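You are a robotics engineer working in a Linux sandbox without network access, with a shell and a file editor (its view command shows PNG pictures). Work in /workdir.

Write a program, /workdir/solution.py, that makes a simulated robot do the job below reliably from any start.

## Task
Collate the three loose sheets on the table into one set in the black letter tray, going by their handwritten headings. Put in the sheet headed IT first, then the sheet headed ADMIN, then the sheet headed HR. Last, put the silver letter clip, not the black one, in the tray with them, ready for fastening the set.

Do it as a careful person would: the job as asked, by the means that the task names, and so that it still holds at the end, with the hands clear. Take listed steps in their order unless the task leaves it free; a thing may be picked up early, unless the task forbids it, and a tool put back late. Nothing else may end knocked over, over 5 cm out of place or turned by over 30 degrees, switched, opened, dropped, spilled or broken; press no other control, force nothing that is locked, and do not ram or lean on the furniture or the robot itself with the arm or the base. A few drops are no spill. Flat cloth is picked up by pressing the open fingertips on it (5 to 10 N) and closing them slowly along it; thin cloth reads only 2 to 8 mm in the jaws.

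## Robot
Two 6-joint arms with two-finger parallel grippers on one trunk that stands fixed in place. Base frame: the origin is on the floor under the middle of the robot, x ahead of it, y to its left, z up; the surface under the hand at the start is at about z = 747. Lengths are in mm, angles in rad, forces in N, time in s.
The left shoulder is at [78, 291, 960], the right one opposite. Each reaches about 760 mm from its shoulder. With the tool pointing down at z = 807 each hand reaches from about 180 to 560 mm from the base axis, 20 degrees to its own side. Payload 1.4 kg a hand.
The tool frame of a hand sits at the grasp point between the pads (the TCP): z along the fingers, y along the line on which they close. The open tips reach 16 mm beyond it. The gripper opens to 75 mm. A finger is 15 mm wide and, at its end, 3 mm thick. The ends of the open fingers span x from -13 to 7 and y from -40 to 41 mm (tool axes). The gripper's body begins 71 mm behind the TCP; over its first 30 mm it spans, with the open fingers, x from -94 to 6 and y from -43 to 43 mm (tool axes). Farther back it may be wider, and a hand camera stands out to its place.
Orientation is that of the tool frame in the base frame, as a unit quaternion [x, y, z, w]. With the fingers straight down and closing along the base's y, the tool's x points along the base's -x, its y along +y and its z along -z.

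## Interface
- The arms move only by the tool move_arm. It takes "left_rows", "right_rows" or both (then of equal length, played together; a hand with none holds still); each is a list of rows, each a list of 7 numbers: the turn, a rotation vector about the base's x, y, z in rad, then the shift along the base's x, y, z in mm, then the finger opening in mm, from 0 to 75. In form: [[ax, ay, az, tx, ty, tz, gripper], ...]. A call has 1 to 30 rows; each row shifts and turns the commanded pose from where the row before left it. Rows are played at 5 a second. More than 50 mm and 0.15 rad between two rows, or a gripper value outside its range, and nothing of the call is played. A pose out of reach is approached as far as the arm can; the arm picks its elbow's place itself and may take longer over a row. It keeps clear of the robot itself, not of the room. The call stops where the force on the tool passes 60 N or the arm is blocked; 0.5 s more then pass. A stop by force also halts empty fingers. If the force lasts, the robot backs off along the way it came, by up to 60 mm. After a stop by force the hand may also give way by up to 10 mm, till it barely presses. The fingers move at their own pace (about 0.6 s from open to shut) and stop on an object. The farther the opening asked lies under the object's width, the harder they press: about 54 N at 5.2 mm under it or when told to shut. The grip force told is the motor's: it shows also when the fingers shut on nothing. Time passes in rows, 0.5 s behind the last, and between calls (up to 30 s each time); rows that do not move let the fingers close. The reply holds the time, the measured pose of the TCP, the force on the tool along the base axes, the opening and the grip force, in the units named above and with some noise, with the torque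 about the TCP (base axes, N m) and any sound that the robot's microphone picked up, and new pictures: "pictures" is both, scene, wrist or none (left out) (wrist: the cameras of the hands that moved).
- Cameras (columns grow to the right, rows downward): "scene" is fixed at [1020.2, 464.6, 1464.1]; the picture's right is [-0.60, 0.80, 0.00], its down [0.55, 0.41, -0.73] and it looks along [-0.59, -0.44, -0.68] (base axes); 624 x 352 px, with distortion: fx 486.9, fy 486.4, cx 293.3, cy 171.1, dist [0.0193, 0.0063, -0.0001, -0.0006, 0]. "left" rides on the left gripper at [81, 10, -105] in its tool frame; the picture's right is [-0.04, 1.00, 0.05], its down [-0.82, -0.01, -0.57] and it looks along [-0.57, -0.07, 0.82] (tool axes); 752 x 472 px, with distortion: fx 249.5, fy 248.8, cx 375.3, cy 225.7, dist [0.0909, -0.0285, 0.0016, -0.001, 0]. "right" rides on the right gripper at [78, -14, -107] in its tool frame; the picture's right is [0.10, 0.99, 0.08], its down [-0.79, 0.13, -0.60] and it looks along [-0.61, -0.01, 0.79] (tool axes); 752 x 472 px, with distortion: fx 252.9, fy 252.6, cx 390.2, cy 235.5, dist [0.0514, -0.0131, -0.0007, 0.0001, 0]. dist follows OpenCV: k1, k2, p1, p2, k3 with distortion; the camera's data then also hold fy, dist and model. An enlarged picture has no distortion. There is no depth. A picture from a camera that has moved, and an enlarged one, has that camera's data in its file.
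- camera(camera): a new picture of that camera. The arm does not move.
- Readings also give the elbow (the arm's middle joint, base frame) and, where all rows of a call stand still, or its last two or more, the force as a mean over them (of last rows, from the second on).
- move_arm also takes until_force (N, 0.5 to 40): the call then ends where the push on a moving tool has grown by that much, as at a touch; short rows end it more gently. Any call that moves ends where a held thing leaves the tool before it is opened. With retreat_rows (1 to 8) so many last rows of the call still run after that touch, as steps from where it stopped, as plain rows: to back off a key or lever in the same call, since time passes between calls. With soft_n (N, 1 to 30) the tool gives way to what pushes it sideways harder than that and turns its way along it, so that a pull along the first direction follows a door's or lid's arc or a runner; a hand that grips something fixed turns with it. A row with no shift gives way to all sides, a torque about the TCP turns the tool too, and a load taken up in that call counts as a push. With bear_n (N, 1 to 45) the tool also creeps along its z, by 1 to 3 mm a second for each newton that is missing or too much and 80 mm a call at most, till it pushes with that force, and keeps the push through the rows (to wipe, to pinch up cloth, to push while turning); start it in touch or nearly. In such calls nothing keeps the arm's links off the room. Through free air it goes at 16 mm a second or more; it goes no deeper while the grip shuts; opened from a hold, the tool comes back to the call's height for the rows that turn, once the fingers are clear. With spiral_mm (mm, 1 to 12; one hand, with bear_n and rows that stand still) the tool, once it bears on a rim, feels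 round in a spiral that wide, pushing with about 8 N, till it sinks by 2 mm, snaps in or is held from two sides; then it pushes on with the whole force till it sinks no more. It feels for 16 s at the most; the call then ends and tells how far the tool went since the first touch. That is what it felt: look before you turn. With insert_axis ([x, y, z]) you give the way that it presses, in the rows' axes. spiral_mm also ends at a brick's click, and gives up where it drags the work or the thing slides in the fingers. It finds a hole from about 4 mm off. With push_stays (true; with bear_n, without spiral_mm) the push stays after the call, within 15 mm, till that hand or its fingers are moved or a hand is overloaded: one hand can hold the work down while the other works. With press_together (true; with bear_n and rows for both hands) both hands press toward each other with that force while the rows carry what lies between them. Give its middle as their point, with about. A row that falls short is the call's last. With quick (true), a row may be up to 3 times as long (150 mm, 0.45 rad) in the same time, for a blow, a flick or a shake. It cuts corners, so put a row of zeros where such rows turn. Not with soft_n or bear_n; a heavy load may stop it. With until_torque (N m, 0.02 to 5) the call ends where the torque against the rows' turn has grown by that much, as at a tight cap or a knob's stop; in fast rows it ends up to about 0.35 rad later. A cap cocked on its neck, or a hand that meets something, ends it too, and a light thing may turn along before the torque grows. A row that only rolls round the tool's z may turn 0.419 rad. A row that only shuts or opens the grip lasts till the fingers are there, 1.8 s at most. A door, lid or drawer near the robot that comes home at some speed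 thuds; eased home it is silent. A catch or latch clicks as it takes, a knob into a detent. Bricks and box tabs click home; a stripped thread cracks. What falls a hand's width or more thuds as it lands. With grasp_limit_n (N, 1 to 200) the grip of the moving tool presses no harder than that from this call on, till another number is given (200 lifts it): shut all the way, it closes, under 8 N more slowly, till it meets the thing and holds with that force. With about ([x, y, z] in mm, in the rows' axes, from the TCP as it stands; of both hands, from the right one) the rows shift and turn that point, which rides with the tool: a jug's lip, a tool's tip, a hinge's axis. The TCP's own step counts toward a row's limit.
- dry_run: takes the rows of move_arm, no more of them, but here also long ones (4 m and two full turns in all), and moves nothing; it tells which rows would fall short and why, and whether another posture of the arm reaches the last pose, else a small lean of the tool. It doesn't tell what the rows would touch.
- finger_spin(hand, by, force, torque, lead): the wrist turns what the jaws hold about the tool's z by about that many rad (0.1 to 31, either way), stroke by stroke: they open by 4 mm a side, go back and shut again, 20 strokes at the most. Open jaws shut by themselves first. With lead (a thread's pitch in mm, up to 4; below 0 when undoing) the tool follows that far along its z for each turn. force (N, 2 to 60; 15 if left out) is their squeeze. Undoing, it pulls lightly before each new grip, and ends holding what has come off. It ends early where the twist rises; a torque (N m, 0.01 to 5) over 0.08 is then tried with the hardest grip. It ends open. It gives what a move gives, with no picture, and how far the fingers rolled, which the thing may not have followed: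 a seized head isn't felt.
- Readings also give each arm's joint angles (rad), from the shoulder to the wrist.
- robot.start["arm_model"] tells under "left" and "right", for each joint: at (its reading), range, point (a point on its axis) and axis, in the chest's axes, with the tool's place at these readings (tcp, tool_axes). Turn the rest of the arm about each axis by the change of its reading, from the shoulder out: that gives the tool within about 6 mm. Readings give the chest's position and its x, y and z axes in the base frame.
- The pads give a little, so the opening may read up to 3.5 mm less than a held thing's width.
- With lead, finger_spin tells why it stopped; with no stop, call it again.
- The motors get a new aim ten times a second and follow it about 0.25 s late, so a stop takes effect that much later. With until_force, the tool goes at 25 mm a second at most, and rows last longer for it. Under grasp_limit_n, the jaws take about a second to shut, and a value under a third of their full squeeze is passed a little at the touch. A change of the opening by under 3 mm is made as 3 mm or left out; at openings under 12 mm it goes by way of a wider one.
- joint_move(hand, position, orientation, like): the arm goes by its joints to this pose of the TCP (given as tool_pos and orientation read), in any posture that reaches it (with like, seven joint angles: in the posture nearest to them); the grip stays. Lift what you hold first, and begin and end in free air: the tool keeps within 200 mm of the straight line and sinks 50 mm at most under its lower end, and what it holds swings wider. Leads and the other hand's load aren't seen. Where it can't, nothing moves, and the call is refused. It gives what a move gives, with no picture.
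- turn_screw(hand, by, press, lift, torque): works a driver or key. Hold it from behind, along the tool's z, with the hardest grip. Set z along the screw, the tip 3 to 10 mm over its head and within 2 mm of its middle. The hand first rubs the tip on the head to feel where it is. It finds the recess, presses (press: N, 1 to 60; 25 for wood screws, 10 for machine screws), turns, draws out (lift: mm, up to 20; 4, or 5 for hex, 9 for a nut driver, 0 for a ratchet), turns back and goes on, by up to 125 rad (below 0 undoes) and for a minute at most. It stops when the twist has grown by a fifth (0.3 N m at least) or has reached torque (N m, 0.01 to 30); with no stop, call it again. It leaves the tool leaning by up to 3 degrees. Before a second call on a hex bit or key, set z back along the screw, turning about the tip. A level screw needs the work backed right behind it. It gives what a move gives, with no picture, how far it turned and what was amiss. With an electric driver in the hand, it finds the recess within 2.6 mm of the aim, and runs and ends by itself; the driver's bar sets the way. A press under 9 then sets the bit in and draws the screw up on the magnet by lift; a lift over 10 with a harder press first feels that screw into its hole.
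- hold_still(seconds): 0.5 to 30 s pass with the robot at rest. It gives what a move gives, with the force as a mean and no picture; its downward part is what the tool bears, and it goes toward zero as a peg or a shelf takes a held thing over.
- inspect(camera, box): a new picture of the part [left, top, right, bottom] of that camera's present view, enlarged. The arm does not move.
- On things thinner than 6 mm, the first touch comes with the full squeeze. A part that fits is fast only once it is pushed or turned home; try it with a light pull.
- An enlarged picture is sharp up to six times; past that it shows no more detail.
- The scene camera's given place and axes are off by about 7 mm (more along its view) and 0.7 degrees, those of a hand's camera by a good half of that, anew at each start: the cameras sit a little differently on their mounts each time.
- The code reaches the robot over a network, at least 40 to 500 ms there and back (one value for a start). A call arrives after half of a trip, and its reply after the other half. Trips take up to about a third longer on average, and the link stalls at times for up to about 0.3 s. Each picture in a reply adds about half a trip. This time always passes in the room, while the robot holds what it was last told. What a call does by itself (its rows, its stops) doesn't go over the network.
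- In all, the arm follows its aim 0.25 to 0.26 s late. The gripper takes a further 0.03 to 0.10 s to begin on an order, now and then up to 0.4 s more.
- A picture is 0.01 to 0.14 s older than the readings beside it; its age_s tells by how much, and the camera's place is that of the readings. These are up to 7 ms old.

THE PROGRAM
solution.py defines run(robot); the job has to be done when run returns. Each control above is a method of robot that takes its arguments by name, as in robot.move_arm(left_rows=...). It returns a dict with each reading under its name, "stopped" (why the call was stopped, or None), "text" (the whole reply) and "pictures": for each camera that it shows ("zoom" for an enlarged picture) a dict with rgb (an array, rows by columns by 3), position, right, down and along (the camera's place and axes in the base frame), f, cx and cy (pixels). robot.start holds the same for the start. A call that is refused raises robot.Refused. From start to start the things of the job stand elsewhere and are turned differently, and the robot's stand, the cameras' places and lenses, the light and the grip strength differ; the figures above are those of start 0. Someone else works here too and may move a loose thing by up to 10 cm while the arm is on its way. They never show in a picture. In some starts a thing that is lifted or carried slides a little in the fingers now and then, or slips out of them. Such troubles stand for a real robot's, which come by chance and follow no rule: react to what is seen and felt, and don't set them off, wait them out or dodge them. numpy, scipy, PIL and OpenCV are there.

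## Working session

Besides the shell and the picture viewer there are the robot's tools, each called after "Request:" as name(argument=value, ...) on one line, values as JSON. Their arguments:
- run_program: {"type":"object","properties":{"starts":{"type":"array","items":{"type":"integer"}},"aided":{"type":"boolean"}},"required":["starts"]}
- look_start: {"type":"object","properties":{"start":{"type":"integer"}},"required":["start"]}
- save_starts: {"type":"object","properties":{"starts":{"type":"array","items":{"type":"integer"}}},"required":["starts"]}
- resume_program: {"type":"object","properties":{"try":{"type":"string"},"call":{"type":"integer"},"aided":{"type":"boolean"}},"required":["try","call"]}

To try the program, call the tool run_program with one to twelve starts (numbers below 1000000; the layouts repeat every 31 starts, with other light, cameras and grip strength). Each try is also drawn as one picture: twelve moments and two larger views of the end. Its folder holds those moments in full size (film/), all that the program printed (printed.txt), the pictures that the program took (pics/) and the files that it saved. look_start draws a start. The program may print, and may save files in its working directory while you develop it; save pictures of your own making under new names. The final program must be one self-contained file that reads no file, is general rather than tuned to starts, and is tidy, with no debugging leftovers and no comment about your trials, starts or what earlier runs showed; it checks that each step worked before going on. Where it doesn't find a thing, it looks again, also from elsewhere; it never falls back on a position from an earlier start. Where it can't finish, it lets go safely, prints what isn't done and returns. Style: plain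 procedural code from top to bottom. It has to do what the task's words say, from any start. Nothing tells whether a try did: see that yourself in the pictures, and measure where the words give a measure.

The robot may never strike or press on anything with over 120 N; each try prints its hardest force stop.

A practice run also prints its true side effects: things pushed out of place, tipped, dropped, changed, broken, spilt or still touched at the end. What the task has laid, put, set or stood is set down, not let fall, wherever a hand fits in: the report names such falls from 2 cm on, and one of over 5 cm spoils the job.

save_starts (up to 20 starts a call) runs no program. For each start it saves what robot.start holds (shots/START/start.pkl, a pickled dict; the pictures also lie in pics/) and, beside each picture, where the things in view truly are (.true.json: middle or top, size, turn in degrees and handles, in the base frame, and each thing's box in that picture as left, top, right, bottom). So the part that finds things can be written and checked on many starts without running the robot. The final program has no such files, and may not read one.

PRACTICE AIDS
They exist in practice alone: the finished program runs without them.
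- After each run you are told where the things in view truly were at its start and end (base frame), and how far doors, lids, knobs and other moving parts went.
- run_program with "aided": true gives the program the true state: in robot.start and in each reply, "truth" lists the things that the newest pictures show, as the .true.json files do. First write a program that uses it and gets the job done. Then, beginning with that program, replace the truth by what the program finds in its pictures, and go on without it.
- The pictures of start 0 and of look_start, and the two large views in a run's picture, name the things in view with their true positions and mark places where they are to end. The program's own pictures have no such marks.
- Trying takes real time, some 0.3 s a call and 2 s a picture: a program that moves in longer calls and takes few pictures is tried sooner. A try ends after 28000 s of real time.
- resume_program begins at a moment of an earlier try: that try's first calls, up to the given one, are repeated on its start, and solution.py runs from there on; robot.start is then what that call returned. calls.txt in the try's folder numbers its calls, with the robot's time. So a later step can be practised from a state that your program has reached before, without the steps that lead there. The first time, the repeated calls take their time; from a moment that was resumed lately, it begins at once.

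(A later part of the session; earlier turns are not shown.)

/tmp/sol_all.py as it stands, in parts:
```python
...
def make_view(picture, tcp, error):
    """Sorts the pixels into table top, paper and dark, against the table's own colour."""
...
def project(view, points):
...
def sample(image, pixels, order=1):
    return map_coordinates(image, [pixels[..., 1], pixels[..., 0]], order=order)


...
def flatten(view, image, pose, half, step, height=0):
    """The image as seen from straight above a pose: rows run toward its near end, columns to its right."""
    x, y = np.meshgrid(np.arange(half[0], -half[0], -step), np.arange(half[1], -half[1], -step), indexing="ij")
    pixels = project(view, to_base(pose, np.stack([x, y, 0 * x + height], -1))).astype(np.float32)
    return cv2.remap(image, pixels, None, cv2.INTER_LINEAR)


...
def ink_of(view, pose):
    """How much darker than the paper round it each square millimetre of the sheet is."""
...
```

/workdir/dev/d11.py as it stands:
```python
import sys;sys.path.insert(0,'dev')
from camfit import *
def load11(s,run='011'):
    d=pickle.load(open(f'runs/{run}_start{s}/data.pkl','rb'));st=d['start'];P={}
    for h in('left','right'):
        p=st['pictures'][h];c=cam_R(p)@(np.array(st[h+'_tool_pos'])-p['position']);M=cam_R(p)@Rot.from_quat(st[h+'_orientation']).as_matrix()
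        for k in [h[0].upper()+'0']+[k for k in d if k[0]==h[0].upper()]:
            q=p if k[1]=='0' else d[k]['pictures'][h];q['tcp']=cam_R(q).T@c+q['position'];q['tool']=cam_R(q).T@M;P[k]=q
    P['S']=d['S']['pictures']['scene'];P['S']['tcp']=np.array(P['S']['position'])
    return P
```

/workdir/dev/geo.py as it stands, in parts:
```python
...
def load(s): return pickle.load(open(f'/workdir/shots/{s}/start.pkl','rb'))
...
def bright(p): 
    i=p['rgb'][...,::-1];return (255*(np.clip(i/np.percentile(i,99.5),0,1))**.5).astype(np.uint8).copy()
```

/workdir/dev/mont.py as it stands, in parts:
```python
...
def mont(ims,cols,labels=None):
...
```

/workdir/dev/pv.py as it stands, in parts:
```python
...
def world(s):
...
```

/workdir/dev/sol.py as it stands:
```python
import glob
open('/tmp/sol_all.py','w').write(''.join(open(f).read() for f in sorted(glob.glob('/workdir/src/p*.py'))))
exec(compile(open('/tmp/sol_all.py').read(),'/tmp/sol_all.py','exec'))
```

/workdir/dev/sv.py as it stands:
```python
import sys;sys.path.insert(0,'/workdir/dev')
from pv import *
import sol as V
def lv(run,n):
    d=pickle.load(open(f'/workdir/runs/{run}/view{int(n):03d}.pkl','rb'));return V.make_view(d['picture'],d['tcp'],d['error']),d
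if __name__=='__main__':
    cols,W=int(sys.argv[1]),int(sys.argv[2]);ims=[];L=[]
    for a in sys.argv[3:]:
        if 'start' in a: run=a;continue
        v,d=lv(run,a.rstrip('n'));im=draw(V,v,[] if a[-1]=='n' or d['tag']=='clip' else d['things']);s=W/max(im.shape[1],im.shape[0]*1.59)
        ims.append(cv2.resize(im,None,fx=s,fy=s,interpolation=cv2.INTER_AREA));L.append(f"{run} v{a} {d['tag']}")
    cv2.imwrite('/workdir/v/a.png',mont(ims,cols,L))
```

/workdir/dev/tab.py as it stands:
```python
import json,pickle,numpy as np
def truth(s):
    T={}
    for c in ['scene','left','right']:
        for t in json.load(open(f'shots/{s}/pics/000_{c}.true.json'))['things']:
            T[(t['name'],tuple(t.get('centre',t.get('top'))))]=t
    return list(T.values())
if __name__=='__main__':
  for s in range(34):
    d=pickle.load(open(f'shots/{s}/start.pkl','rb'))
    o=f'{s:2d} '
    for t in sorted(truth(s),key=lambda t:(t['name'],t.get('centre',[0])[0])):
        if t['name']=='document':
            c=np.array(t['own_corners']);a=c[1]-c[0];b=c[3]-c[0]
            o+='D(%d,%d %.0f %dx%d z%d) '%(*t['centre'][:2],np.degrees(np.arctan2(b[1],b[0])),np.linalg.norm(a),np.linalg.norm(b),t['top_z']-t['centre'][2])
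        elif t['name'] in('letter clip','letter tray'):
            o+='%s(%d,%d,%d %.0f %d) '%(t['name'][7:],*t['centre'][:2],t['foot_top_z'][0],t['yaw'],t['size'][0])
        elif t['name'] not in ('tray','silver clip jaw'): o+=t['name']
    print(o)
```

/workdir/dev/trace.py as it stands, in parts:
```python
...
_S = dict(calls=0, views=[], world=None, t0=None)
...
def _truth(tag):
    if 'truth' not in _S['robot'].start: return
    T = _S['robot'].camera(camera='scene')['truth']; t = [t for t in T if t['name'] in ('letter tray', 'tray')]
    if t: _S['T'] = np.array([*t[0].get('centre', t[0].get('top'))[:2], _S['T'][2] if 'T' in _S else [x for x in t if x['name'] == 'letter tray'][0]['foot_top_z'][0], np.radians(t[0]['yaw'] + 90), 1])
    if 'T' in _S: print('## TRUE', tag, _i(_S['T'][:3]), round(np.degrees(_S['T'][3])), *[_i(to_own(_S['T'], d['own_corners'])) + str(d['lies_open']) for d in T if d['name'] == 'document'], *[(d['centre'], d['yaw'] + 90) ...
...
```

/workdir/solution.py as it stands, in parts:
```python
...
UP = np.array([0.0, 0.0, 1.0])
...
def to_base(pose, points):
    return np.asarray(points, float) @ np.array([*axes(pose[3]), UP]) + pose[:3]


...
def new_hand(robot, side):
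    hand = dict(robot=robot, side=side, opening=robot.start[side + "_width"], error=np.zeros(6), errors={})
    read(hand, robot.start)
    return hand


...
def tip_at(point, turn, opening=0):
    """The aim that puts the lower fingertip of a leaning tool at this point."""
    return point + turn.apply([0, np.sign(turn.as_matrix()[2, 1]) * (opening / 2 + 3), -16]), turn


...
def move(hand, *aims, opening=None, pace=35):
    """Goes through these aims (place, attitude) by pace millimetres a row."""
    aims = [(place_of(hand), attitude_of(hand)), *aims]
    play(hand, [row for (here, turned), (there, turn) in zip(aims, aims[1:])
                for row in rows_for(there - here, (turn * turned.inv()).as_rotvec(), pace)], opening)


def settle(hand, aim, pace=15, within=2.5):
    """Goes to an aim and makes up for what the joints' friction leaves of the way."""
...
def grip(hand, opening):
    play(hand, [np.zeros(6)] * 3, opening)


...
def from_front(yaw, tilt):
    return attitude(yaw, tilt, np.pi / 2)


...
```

```bash
cd /workdir; for r in runs/018_start14 runs/018_start19; do grep -v '##' $r/log.txt | tail -n 27 | head -n 25| cut -c1-90 | sed 's/touch_down.nudge/td/'; done
```

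```text
   18 settle/nudge l [-2,-1,-2] -> [500.3 264.  798. ] F [0,0,1] w 50.0  
   19 grip l [0,0,0] -> [500.  261.8 794.2] F [-2,0,0] w 3.0  
   21 move r [170,-21,-132] -> [ 621.5 -202.   898. ] F [-14,-1,-3] w 0.0  
   22 settle/move r [4,-8,-113] -> [ 631.3 -212.3  788.5] F [1,0,2] w 0.0  
   23 settle/nudge r [-4,2,-3] -> [ 626.  -212.2  781.4] F [-1,0,0] w 0.0  
   24 settle/nudge r [-1,2,2] -> [ 625.1 -211.5  780.9] F [2,1,0] w 0.0  
   25 settle/nudge r [0,1,3] -> [ 624.7 -210.6  781.1] F [2,0,-1] w 0.0  
   26 td r [0,0,-3] -> [ 624.7 -210.7  780.8] F [2,0,0] w 0.0  
   27 td r [0,0,-3] -> [ 625.1 -210.6  780.8] F [2,0,2] w 0.0  
   28 td r [0,0,-3] -> [ 625.8 -210.   780.4] F [2,0,2] w 0.0  
   29 td r [0,0,-32] -> [ 638.3 -210.5  771.4] F [-4,-1,5] w 0.0  
   31 nudge l [-2,11,0] -> [501.1 267.3 794.4] F [2,-2,0] w 3.0  
   33 nudge l [-2,11,0] -> [499.8 277.3 794.2] F [7,-2,1] w 3.0  
   35 nudge l [-2,11,0] -> [496.1 288.9 794. ] F [4,-2,1] w 3.0  
   37 nudge l [-2,11,0] -> [492.7 299.9 794.2] F [8,-2,-1] w 3.0  
   39 nudge r [0,0,25] -> [ 633.1 -209.3  773. ] F [2,0,-1] w 0.0  
   40 nudge r [-30,-27,0] -> [ 603.  -232.9  772.9] F [8,1,-1] w 0.0  
   42 nudge r [0,0,40] -> [ 589.1 -235.1  795.4] F [0,0,-2] w 0.0  
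   43 nudge l [9,-46,0] -> [497.1 264.2 795. ] F [-6,2,0] w 3.0  
   45 td r [0,0,-3] -> [ 589.6 -235.5  796.3] F [0,0,-2] w 0.0  
   46 td r [0,0,-3] -> [ 590.  -235.7  796.6] F [0,0,-1] w 0.0  
   47 td r [0,0,-13] -> [ 597.3 -234.7  798.7] F [0,1,2] w 0.0  
   48 nudge r [-30,-27,0] -> [ 561.6 -261.7  783.4] F [4,0,-1] w 0.0  
   50 nudge r [-30,-27,0] -> [ 532.6 -288.6  784.2] F [4,0,-2] w 0.0  
   52 nudge r [0,0,140] -> [ 532.9 -289.1  921.7] F [-2,0,-3] w 0.0  
   20 settle/move r [-1,-4,-117] -> [ 644.9 -266.7  783.1] F [-8,0,3] w 0.0  
   21 settle/nudge r [-3,2,-2] -> [ 640.4 -266.7  777.1] F [1,1,0] w 0.0  
   22 td r [0,0,-3] -> [ 641.9 -266.3  777.1] F [1,0,1] w 0.0  
   23 td r [0,0,-3] -> [ 642.1 -266.4  775.4] F [0,1,2] w 0.0  
   24 td r [0,0,-3] -> [ 641.2 -266.3  772.3] F [0,0,3] w 0.0  
   25 td r [0,0,-3] -> [ 641.9 -266.6  770.6] F [-7,1,3] w 0.0  
   26 td r [0,0,-3] -> [ 643.6 -265.9  770.7] F [-2,0,3] w 0.0  
   27 td r [0,0,-3] -> [ 644.9 -266.1  770.1] F [-5,0,4] w 0.0  
   28 td r [0,0,-3] -> [ 647.2 -265.9  769.9] F [-7,0,4] w 0.0  
   29 td r [0,0,-32] -> [ 668.6 -265.4  768.3] F [-6,0,8] w 0.0  
   31 nudge l [-2,12,0] -> [532.8 209.2 804.7] F [7,-2,2] w 2.7  
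   33 nudge l [-2,12,0] -> [532.  215.7 804.5] F [8,-3,3] w 2.7  
   35 nudge l [-2,12,0] -> [531.2 222.5 804.2] F [6,-4,3] w 2.7  
   37 nudge l [-2,12,0] -> [530.6 230.3 804.1] F [7,-6,2] w 2.7  
   39 nudge r [0,0,25] -> [ 665.3 -257.8  770.1] F [-2,1,3] w 0.0  
   40 nudge r [-30,-26,0] -> [ 634.2 -268.3  770.2] F [9,4,2] w 0.0  
   42 nudge r [0,0,40] -> [ 606.9 -288.6  776.5] F [7,0,-3] w 0.0  
   43 nudge l [8,-46,0] -> [530.2 210.5 804.4] F [-9,3,1] w 2.7  
   45 td r [0,0,-3] -> [ 606.8 -289.2  775.9] F [4,-1,-1] w 0.0  
   46 td r [0,0,-3] -> [ 607.1 -289.3  776.1] F [4,0,-1] w 0.0  
   47 td r [0,0,-3] -> [ 607.8 -289.3  776.1] F [3,0,0] w 0.0  
   48 td r [0,0,-11] -> [ 612.1 -289.8  774.4] F [0,0,4] w 0.0  
   49 nudge r [-30,-26,0] -> [ 589.7 -309.8  770.3] F [8,0,-1] w 0.0  
   51 nudge r [-30,-26,0] -> [ 559.7 -336.6  770.2] F [7,2,0] w 0.0  
   53 nudge r [0,0,140] -> [ 546.  -340.3  895.9] F [-1,1,-3] w 0.0  
```

```bash
cd /workdir; grep -n 'stroke done\|sight take_at' runs/013_start19/log.txt | cut -c1-150
cat > dev/exp2.py <<'E'


def run(robot):
    hands = {side: new_hand(robot, side) for side in ("left", "right")}
    L, R = hands["left"], hands["right"]
    R["opening"] = 0; R["error"] = np.r_[np.radians([1.3, 2.2, -2.3]), 4, 4, 1]
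    _S['T'] = np.array([0, 0, 752., 0, 1]); _truth("start"); tray = _S['T'].copy()
    G = to_base(tray, [-123, -313, 0]); sh = np.r_[G, tray[3] + .35, 1]
    def before(inset, h): return tip_at(to_base(sh, [inset, 20, h]), from_front(sh[3], 1.15), 40)
    move(R, before(-50, 110), before(-35, 40), opening=40); settle(R, before(-25, -22)); settle(R, before(22, -22), pace=10); grip(R, 0); _truth("grip")
    for n, m, z, yaw, tilt in [(-215, -190, 60, .35, 1.15), (-195, -170, 120, .3, 1.15), (-150, -140, 185, .25, 1.15), (-110, -110, 225, .12, 1.15), (-80, -95, 255, 0, 1.2)] + [(-80, -95, z, 0, 1.25) for z in range(280, 381, 20)]:
        move(R, (to_base(tray, [117 + n, -116 + m, z]), from_front(tray[3] + yaw, tilt)), pace=15); _truth("lift")
E
sed -i 's/if t: _S\[.T.\] = /if t: print("   trayz", [x.get("centre", x.get("top"))[2] for x in t]); _S["T"] = /' dev/trace.py
cat src/p*.py dev/exp2.py dev/trace.py > solution.py
```

```text
94:## 86 stroke done sheet(566,-329,753 42.1) hand [-64,-36,102] w 0.0
98:## 90 sight take_at_edge right v35 (1.3 3.2 -3.3|0 14 1) 0.36 0.13 0.35 -0.07 sheet(572,-327,753 38.1)
135:## 124 stroke done sheet(583,-322,753 35.3) hand [-74,6,107] w 0.0
139:## 128 sight take_at_edge right v47 (3.9 2.1 1.0|-9 -5 -16) 0.20 0.13 0.18 0.22 sheet(782,-185,753 39.9)
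```

Request:
resume_program(try="013_start19", call=124, aided=true)

```text
start 19: the program ran to its end; ended at 185 s after 29 calls; force stops 0; side effects: admin is still touched; picture: runs/019_start19/film.png
truly, at the start (base frame, mm): document middle [328.0, 214.0, 752.0], its own corners [[150.0, 250.0, 753.0], [235.0, 58.0, 754.0], [506.0, 178.0, 756.0], [421.0, 370.0, 758.0]], 100% lying open; tray top [524.0, 28.0, 756.0], turned -50.0 degrees; document middle [710.0, -160.0, 753.0], its own corners [[546.0, -237.0, 753.0], [728.0, -341.0, 752.0], [875.0, -82.0, 752.0], [693.0, 18.0, 767.0]], 100% lying open; document middle [774.0, -128.0, 752.0], its own corners [[602.0, -187.0, 752.0], [772.0, -309.0, 754.0], [946.0, -68.0, 755.0], [775.0, 54.0, 755.0]], 100% lying open; letter clip middle [637.0, 373.0, 759.0], turned 162.0 degrees; letter tray middle [524.0, 28.0, 786.0], turned -50.0 degrees
truly, at the end (base frame, mm): document middle [496.0, -87.0, 756.0], its own corners [[338.0, 2.0, 758.0], [359.0, -207.0, 758.0], [654.0, -176.0, 756.0], [633.0, 32.0, 762.0]], 100% lying open; tray top [499.0, -86.0, 756.0], turned -78.0 degrees; document middle [707.0, -251.0, 1075.0], its own corners [[555.0, -192.0, 1141.0], [627.0, -367.0, 1184.0], [867.0, -312.0, 1025.0], [788.0, -129.0, 977.0]], 79% lying open; document middle [791.0, -222.0, 752.0], its own corners [[612.0, -254.0, 753.0], [761.0, -402.0, 754.0], [970.0, -191.0, 755.0], [821.0, -43.0, 755.0]], 100% lying open; letter clip middle [637.0, 373.0, 759.0], turned 162.0 degrees; silver clip jaw middle [639.0, 380.0, 764.0], turned to -0.0 degrees (shut 0.0, open 30.0); letter tray middle [499.0, -86.0, 786.0], turned -78.0 degrees
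truly, parts that move: silver clip jaw turns from 0 (shut) to 30 (open) degrees: -0 at the start, -0 to -0 on the way, -0 at the end; punch lever turns from 0 (shut) to 30 (open) degrees: -0 at the start, -0 to -0 on the way, -0 at the end; clear key slides from 0 (shut) to 2 (open) mm: -0 at the start, -0 to -0 on the way, -0 at the end; zero key slides from 0 (shut) to 2 (open) mm: -0 at the start, -0 to -0 on the way, -0 at the end; one key slides from 0 (shut) to 2 (open) mm: -0 at the start, -0 to -0 on the way, -0 at the end
```

```bash
cd /workdir; r=$(ls -d runs/* | tail -1); echo $r; awk '/TRUE/{print a,z,$3,$4,$5,$7} /trayz/{z=$2$3} /->/{a=$(NF-2)$(NF-1)$NF}' $r/log.txt
```

```text
runs/019_start19
 [756.0,786.0] start [505,-75,752] 15 [[-160,-215,-2],[-87,-411,-6],[190,-310,1],[117,-116,16]]1.0
[-2,1,2]w1.6 [756.0,786.0] grip [504,-76,752] 15 [[-161,-216,5],[-88,-410,-5],[189,-311,2],[116,-117,17]]1.0
[4,0,-6]w1.6 [756.0,786.0] lift [504,-77,752] 15 [[-146,-227,51],[-64,-419,62],[202,-302,0],[115,-117,20]]1.0
[1,-2,-5]w1.6 [756.0,786.0] lift [504,-77,752] 15 [[-113,-210,132],[-36,-392,160],[211,-294,28],[112,-118,23]]0.88
[-1,0,-2]w1.6 [756.0,786.0] lift [504,-77,752] 15 [[-68,-175,194],[8,-343,232],[233,-269,55],[113,-119,27]]0.69
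[2,0,-1]w1.6 [756.0,786.0] lift [502,-82,752] 13 [[-11,-139,223],[55,-271,275],[250,-241,60],[115,-120,28]]0.42
[3,-1,-2]w1.6 [756.0,786.0] lift [499,-86,752] 12 [[39,-121,274],[84,-258,326],[306,-198,142],[160,-119,21]]0.41
[0,-1,-3]w1.6 [756.0,786.0] lift [499,-86,752] 12 [[36,-118,287],[79,-245,344],[305,-209,159],[160,-122,37]]0.4
[-1,1,-3]w1.6 [756.0,786.0] lift [499,-86,752] 12 [[36,-118,313],[78,-258,364],[307,-221,186],[168,-130,58]]0.44
[1,0,-3]w1.6 [756.0,786.0] lift [499,-86,752] 12 [[34,-117,331],[69,-298,376],[311,-299,213],[268,-108,154]]0.76
[-6,2,-4]w1.6 [756.0,786.0] lift [499,-86,752] 12 [[34,-116,350],[67,-302,391],[312,-297,231],[275,-100,186]]0.8
[0,0,-3]w1.6 [756.0,786.0] lift [499,-86,752] 12 [[35,-116,366],[68,-303,408],[317,-294,252],[276,-100,204]]0.81
[0,0,-3]w1.6 [756.0,786.0] lift [499,-86,752] 12 [[33,-115,389],[66,-302,431],[314,-296,275],[274,-101,225]]0.8
```

```bash
cd /workdir
cat > /tmp/a.py <<'E'
import sys;sys.path.insert(0,'dev')
from pv import *
import sol as V
ims=[]
for s in range(0,40,2):
    d=pickle.load(open(f'shots/{s}/start.pkl','rb'));p=d['pictures']['scene']
    v=V.make_view(p,p['position'],np.zeros(6))
    a=bright(p);b=np.uint8(255*np.stack([v['paper'],v['table'],v['dark']*.5],-1))
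    ims.append(cv2.resize(np.hstack([a,b]),None,fx=.3,fy=.3,interpolation=cv2.INTER_AREA))
cv2.imwrite('v/a.png',mont(ims,4,[str(s) for s in range(0,40,2)]))
E
python /tmp/a.py && echo ok
```

```text
ok
```

View /workdir/v/a.png

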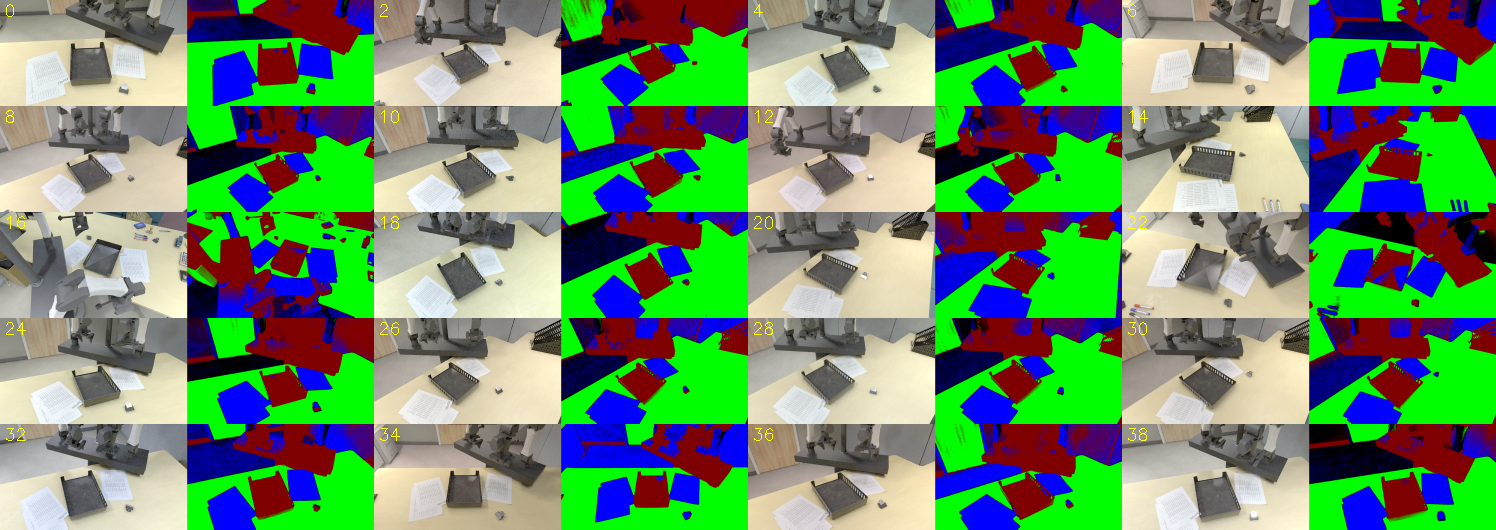

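```bash
cd /workdir; cat > /tmp/a.py <<'E'
import sys;sys.path.insert(0,'dev')
from sv import *
import glob
def st(v,s):
    tray,S,table,clip=world(s);T=tray['pose']
    P=V.to_base(T,[[x,y,0] for x in range(-380,-320,10) for y in range(-450,-200,10)])
    f=V.sample(v['light']+10,V.project(v,P));f=f[f>1]-10
    P=np.vstack([V.to_base(q['pose'],[[x,y,0] for x in range(-130,130,10) for y in (-92,92)]) for q in S[1:]])
    p=V.sample(v['light']+10,V.project(v,P));p=p[p>1]-10
    return '%d:%.2f|%.2f,%.2f'%(s,np.percentile(f,80) if len(f) else 9,*np.percentile(p,[20,50]))
o=[]
for s in range(40):
    d=pickle.load(open(f'shots/{s}/start.pkl','rb'));p=d['pictures']['scene']
    o.append(st(V.make_view(p,p['position'],np.zeros(6)),s))
print(*o)
for r in sorted(glob.glob('runs/01[3-8]*/view003.pkl')):
    r=r.split('/')[1];v,d=lv(r,3);print(st(v,int(r.split('start')[1])),end=' ')
E
python /tmp/a.py; python dev/sv.py 3 500 013_start2 3 26 42 44 013_start19 35 018_start14 3
```

```text
0:-0.54|-0.06,0.02 1:-0.61|-0.07,0.02 2:-0.48|-0.13,-0.02 3:-0.65|-0.02,0.06 4:-0.54|-0.10,-0.05 5:-0.54|-0.12,-0.03 6:-0.52|-0.01,0.08 7:-0.75|-0.27,-0.23 8:-0.17|0.02,0.13 9:-0.51|-0.12,-0.06 10:-0.58|0.00,0.08 11:-0.33|-0.04,0.04 12:-0.52|-0.15,-0.05 13:-0.35|-0.10,-0.02 14:-0.29|-0.07,0.01 15:-0.51|-0.27,-0.23 16:-0.56|-0.04,0.05 17:-0.53|-0.21,-0.12 18:-0.38|-0.07,-0.02 19:-0.65|-0.09,-0.01 20:-0.60|-0.20,-0.12 21:-0.49|-0.12,-0.02 22:-0.04|0.07,0.18 23:-0.69|-0.18,-0.12 24:-0.39|-0.02,0.08 25:-0.74|-0.26,-0.22 26:-0.50|-0.13,-0.05 27:-0.53|-0.05,0.07 28:-0.38|-0.08,-0.02 29:-0.64|-0.25,-0.16 30:-0.65|-0.15,-0.09 31:-0.02|0.09,0.19 32:-0.33|-0.08,-0.02 33:-0.54|-0.14,-0.07 34:-0.10|0.09,0.20 35:-0.72|-0.05,0.03 36:-0.56|-0.15,-0.09 37:-0.56|-0.09,-0.04 38:-0.32|-0.03,0.04 39:-0.31|-0.11,0.00
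0:9.00|-0.04,0.03 19:-0.80|-0.00,0.06 2:9.00|-0.03,0.06 19:-0.80|-0.00,0.07 2:9.00|-0.03,0.05 3:-1.07|-0.09,-0.00 19:-0.81|-0.00,0.07 21:-0.63|-0.54,-0.06 19:-0.79|-0.00,0.07 14:9.00|-0.07,0.01 19:-0.79|-0.00,0.07 8:9.00|-0.00,0.10 
```

View /workdir/v/a.png

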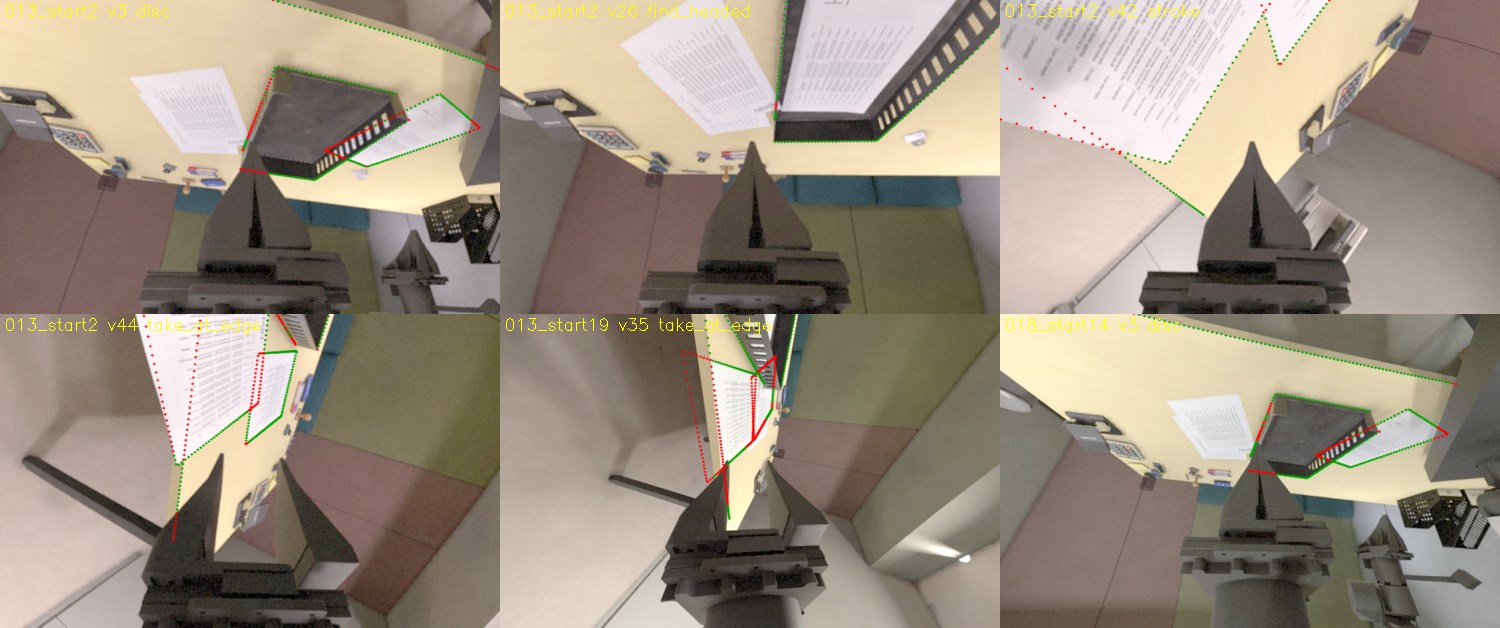

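```bash
cd /workdir; cat > /tmp/a.py <<'E'
import sys;sys.path.insert(0,'dev')
from sv import *
ims=[];L=[]
for r,n in [('013_start2',6),('013_start2',28),('013_start2',52),('013_start0',6),('013_start0',23),('013_start19',26)]:
    v,d=lv(r,n);pose=d['things'][0]['pose']
    a=V.flatten(v,bright(v['picture']),pose,V.SHEET-2,1);i=V.ink_of(v,pose);i=cv2.cvtColor(np.uint8(255-255*i),cv2.COLOR_GRAY2BGR)
    ims.append(np.vstack([a,i]));L.append(f'{r[9:]} {n}');print(v['picture']['rgb'].shape,v['picture']['f'])
cv2.imwrite('v/a.png',cv2.resize(mont(ims,6,L),None,fx=1.2,fy=1.2))
E
python /tmp/a.py && echo ok
```

```text
(472, 752, 3) 623.0
(472, 752, 3) 743.3
(472, 752, 3) 922.2
(472, 752, 3) 563.1
(472, 752, 3) 743.8
(472, 752, 3) 711.5
ok
```

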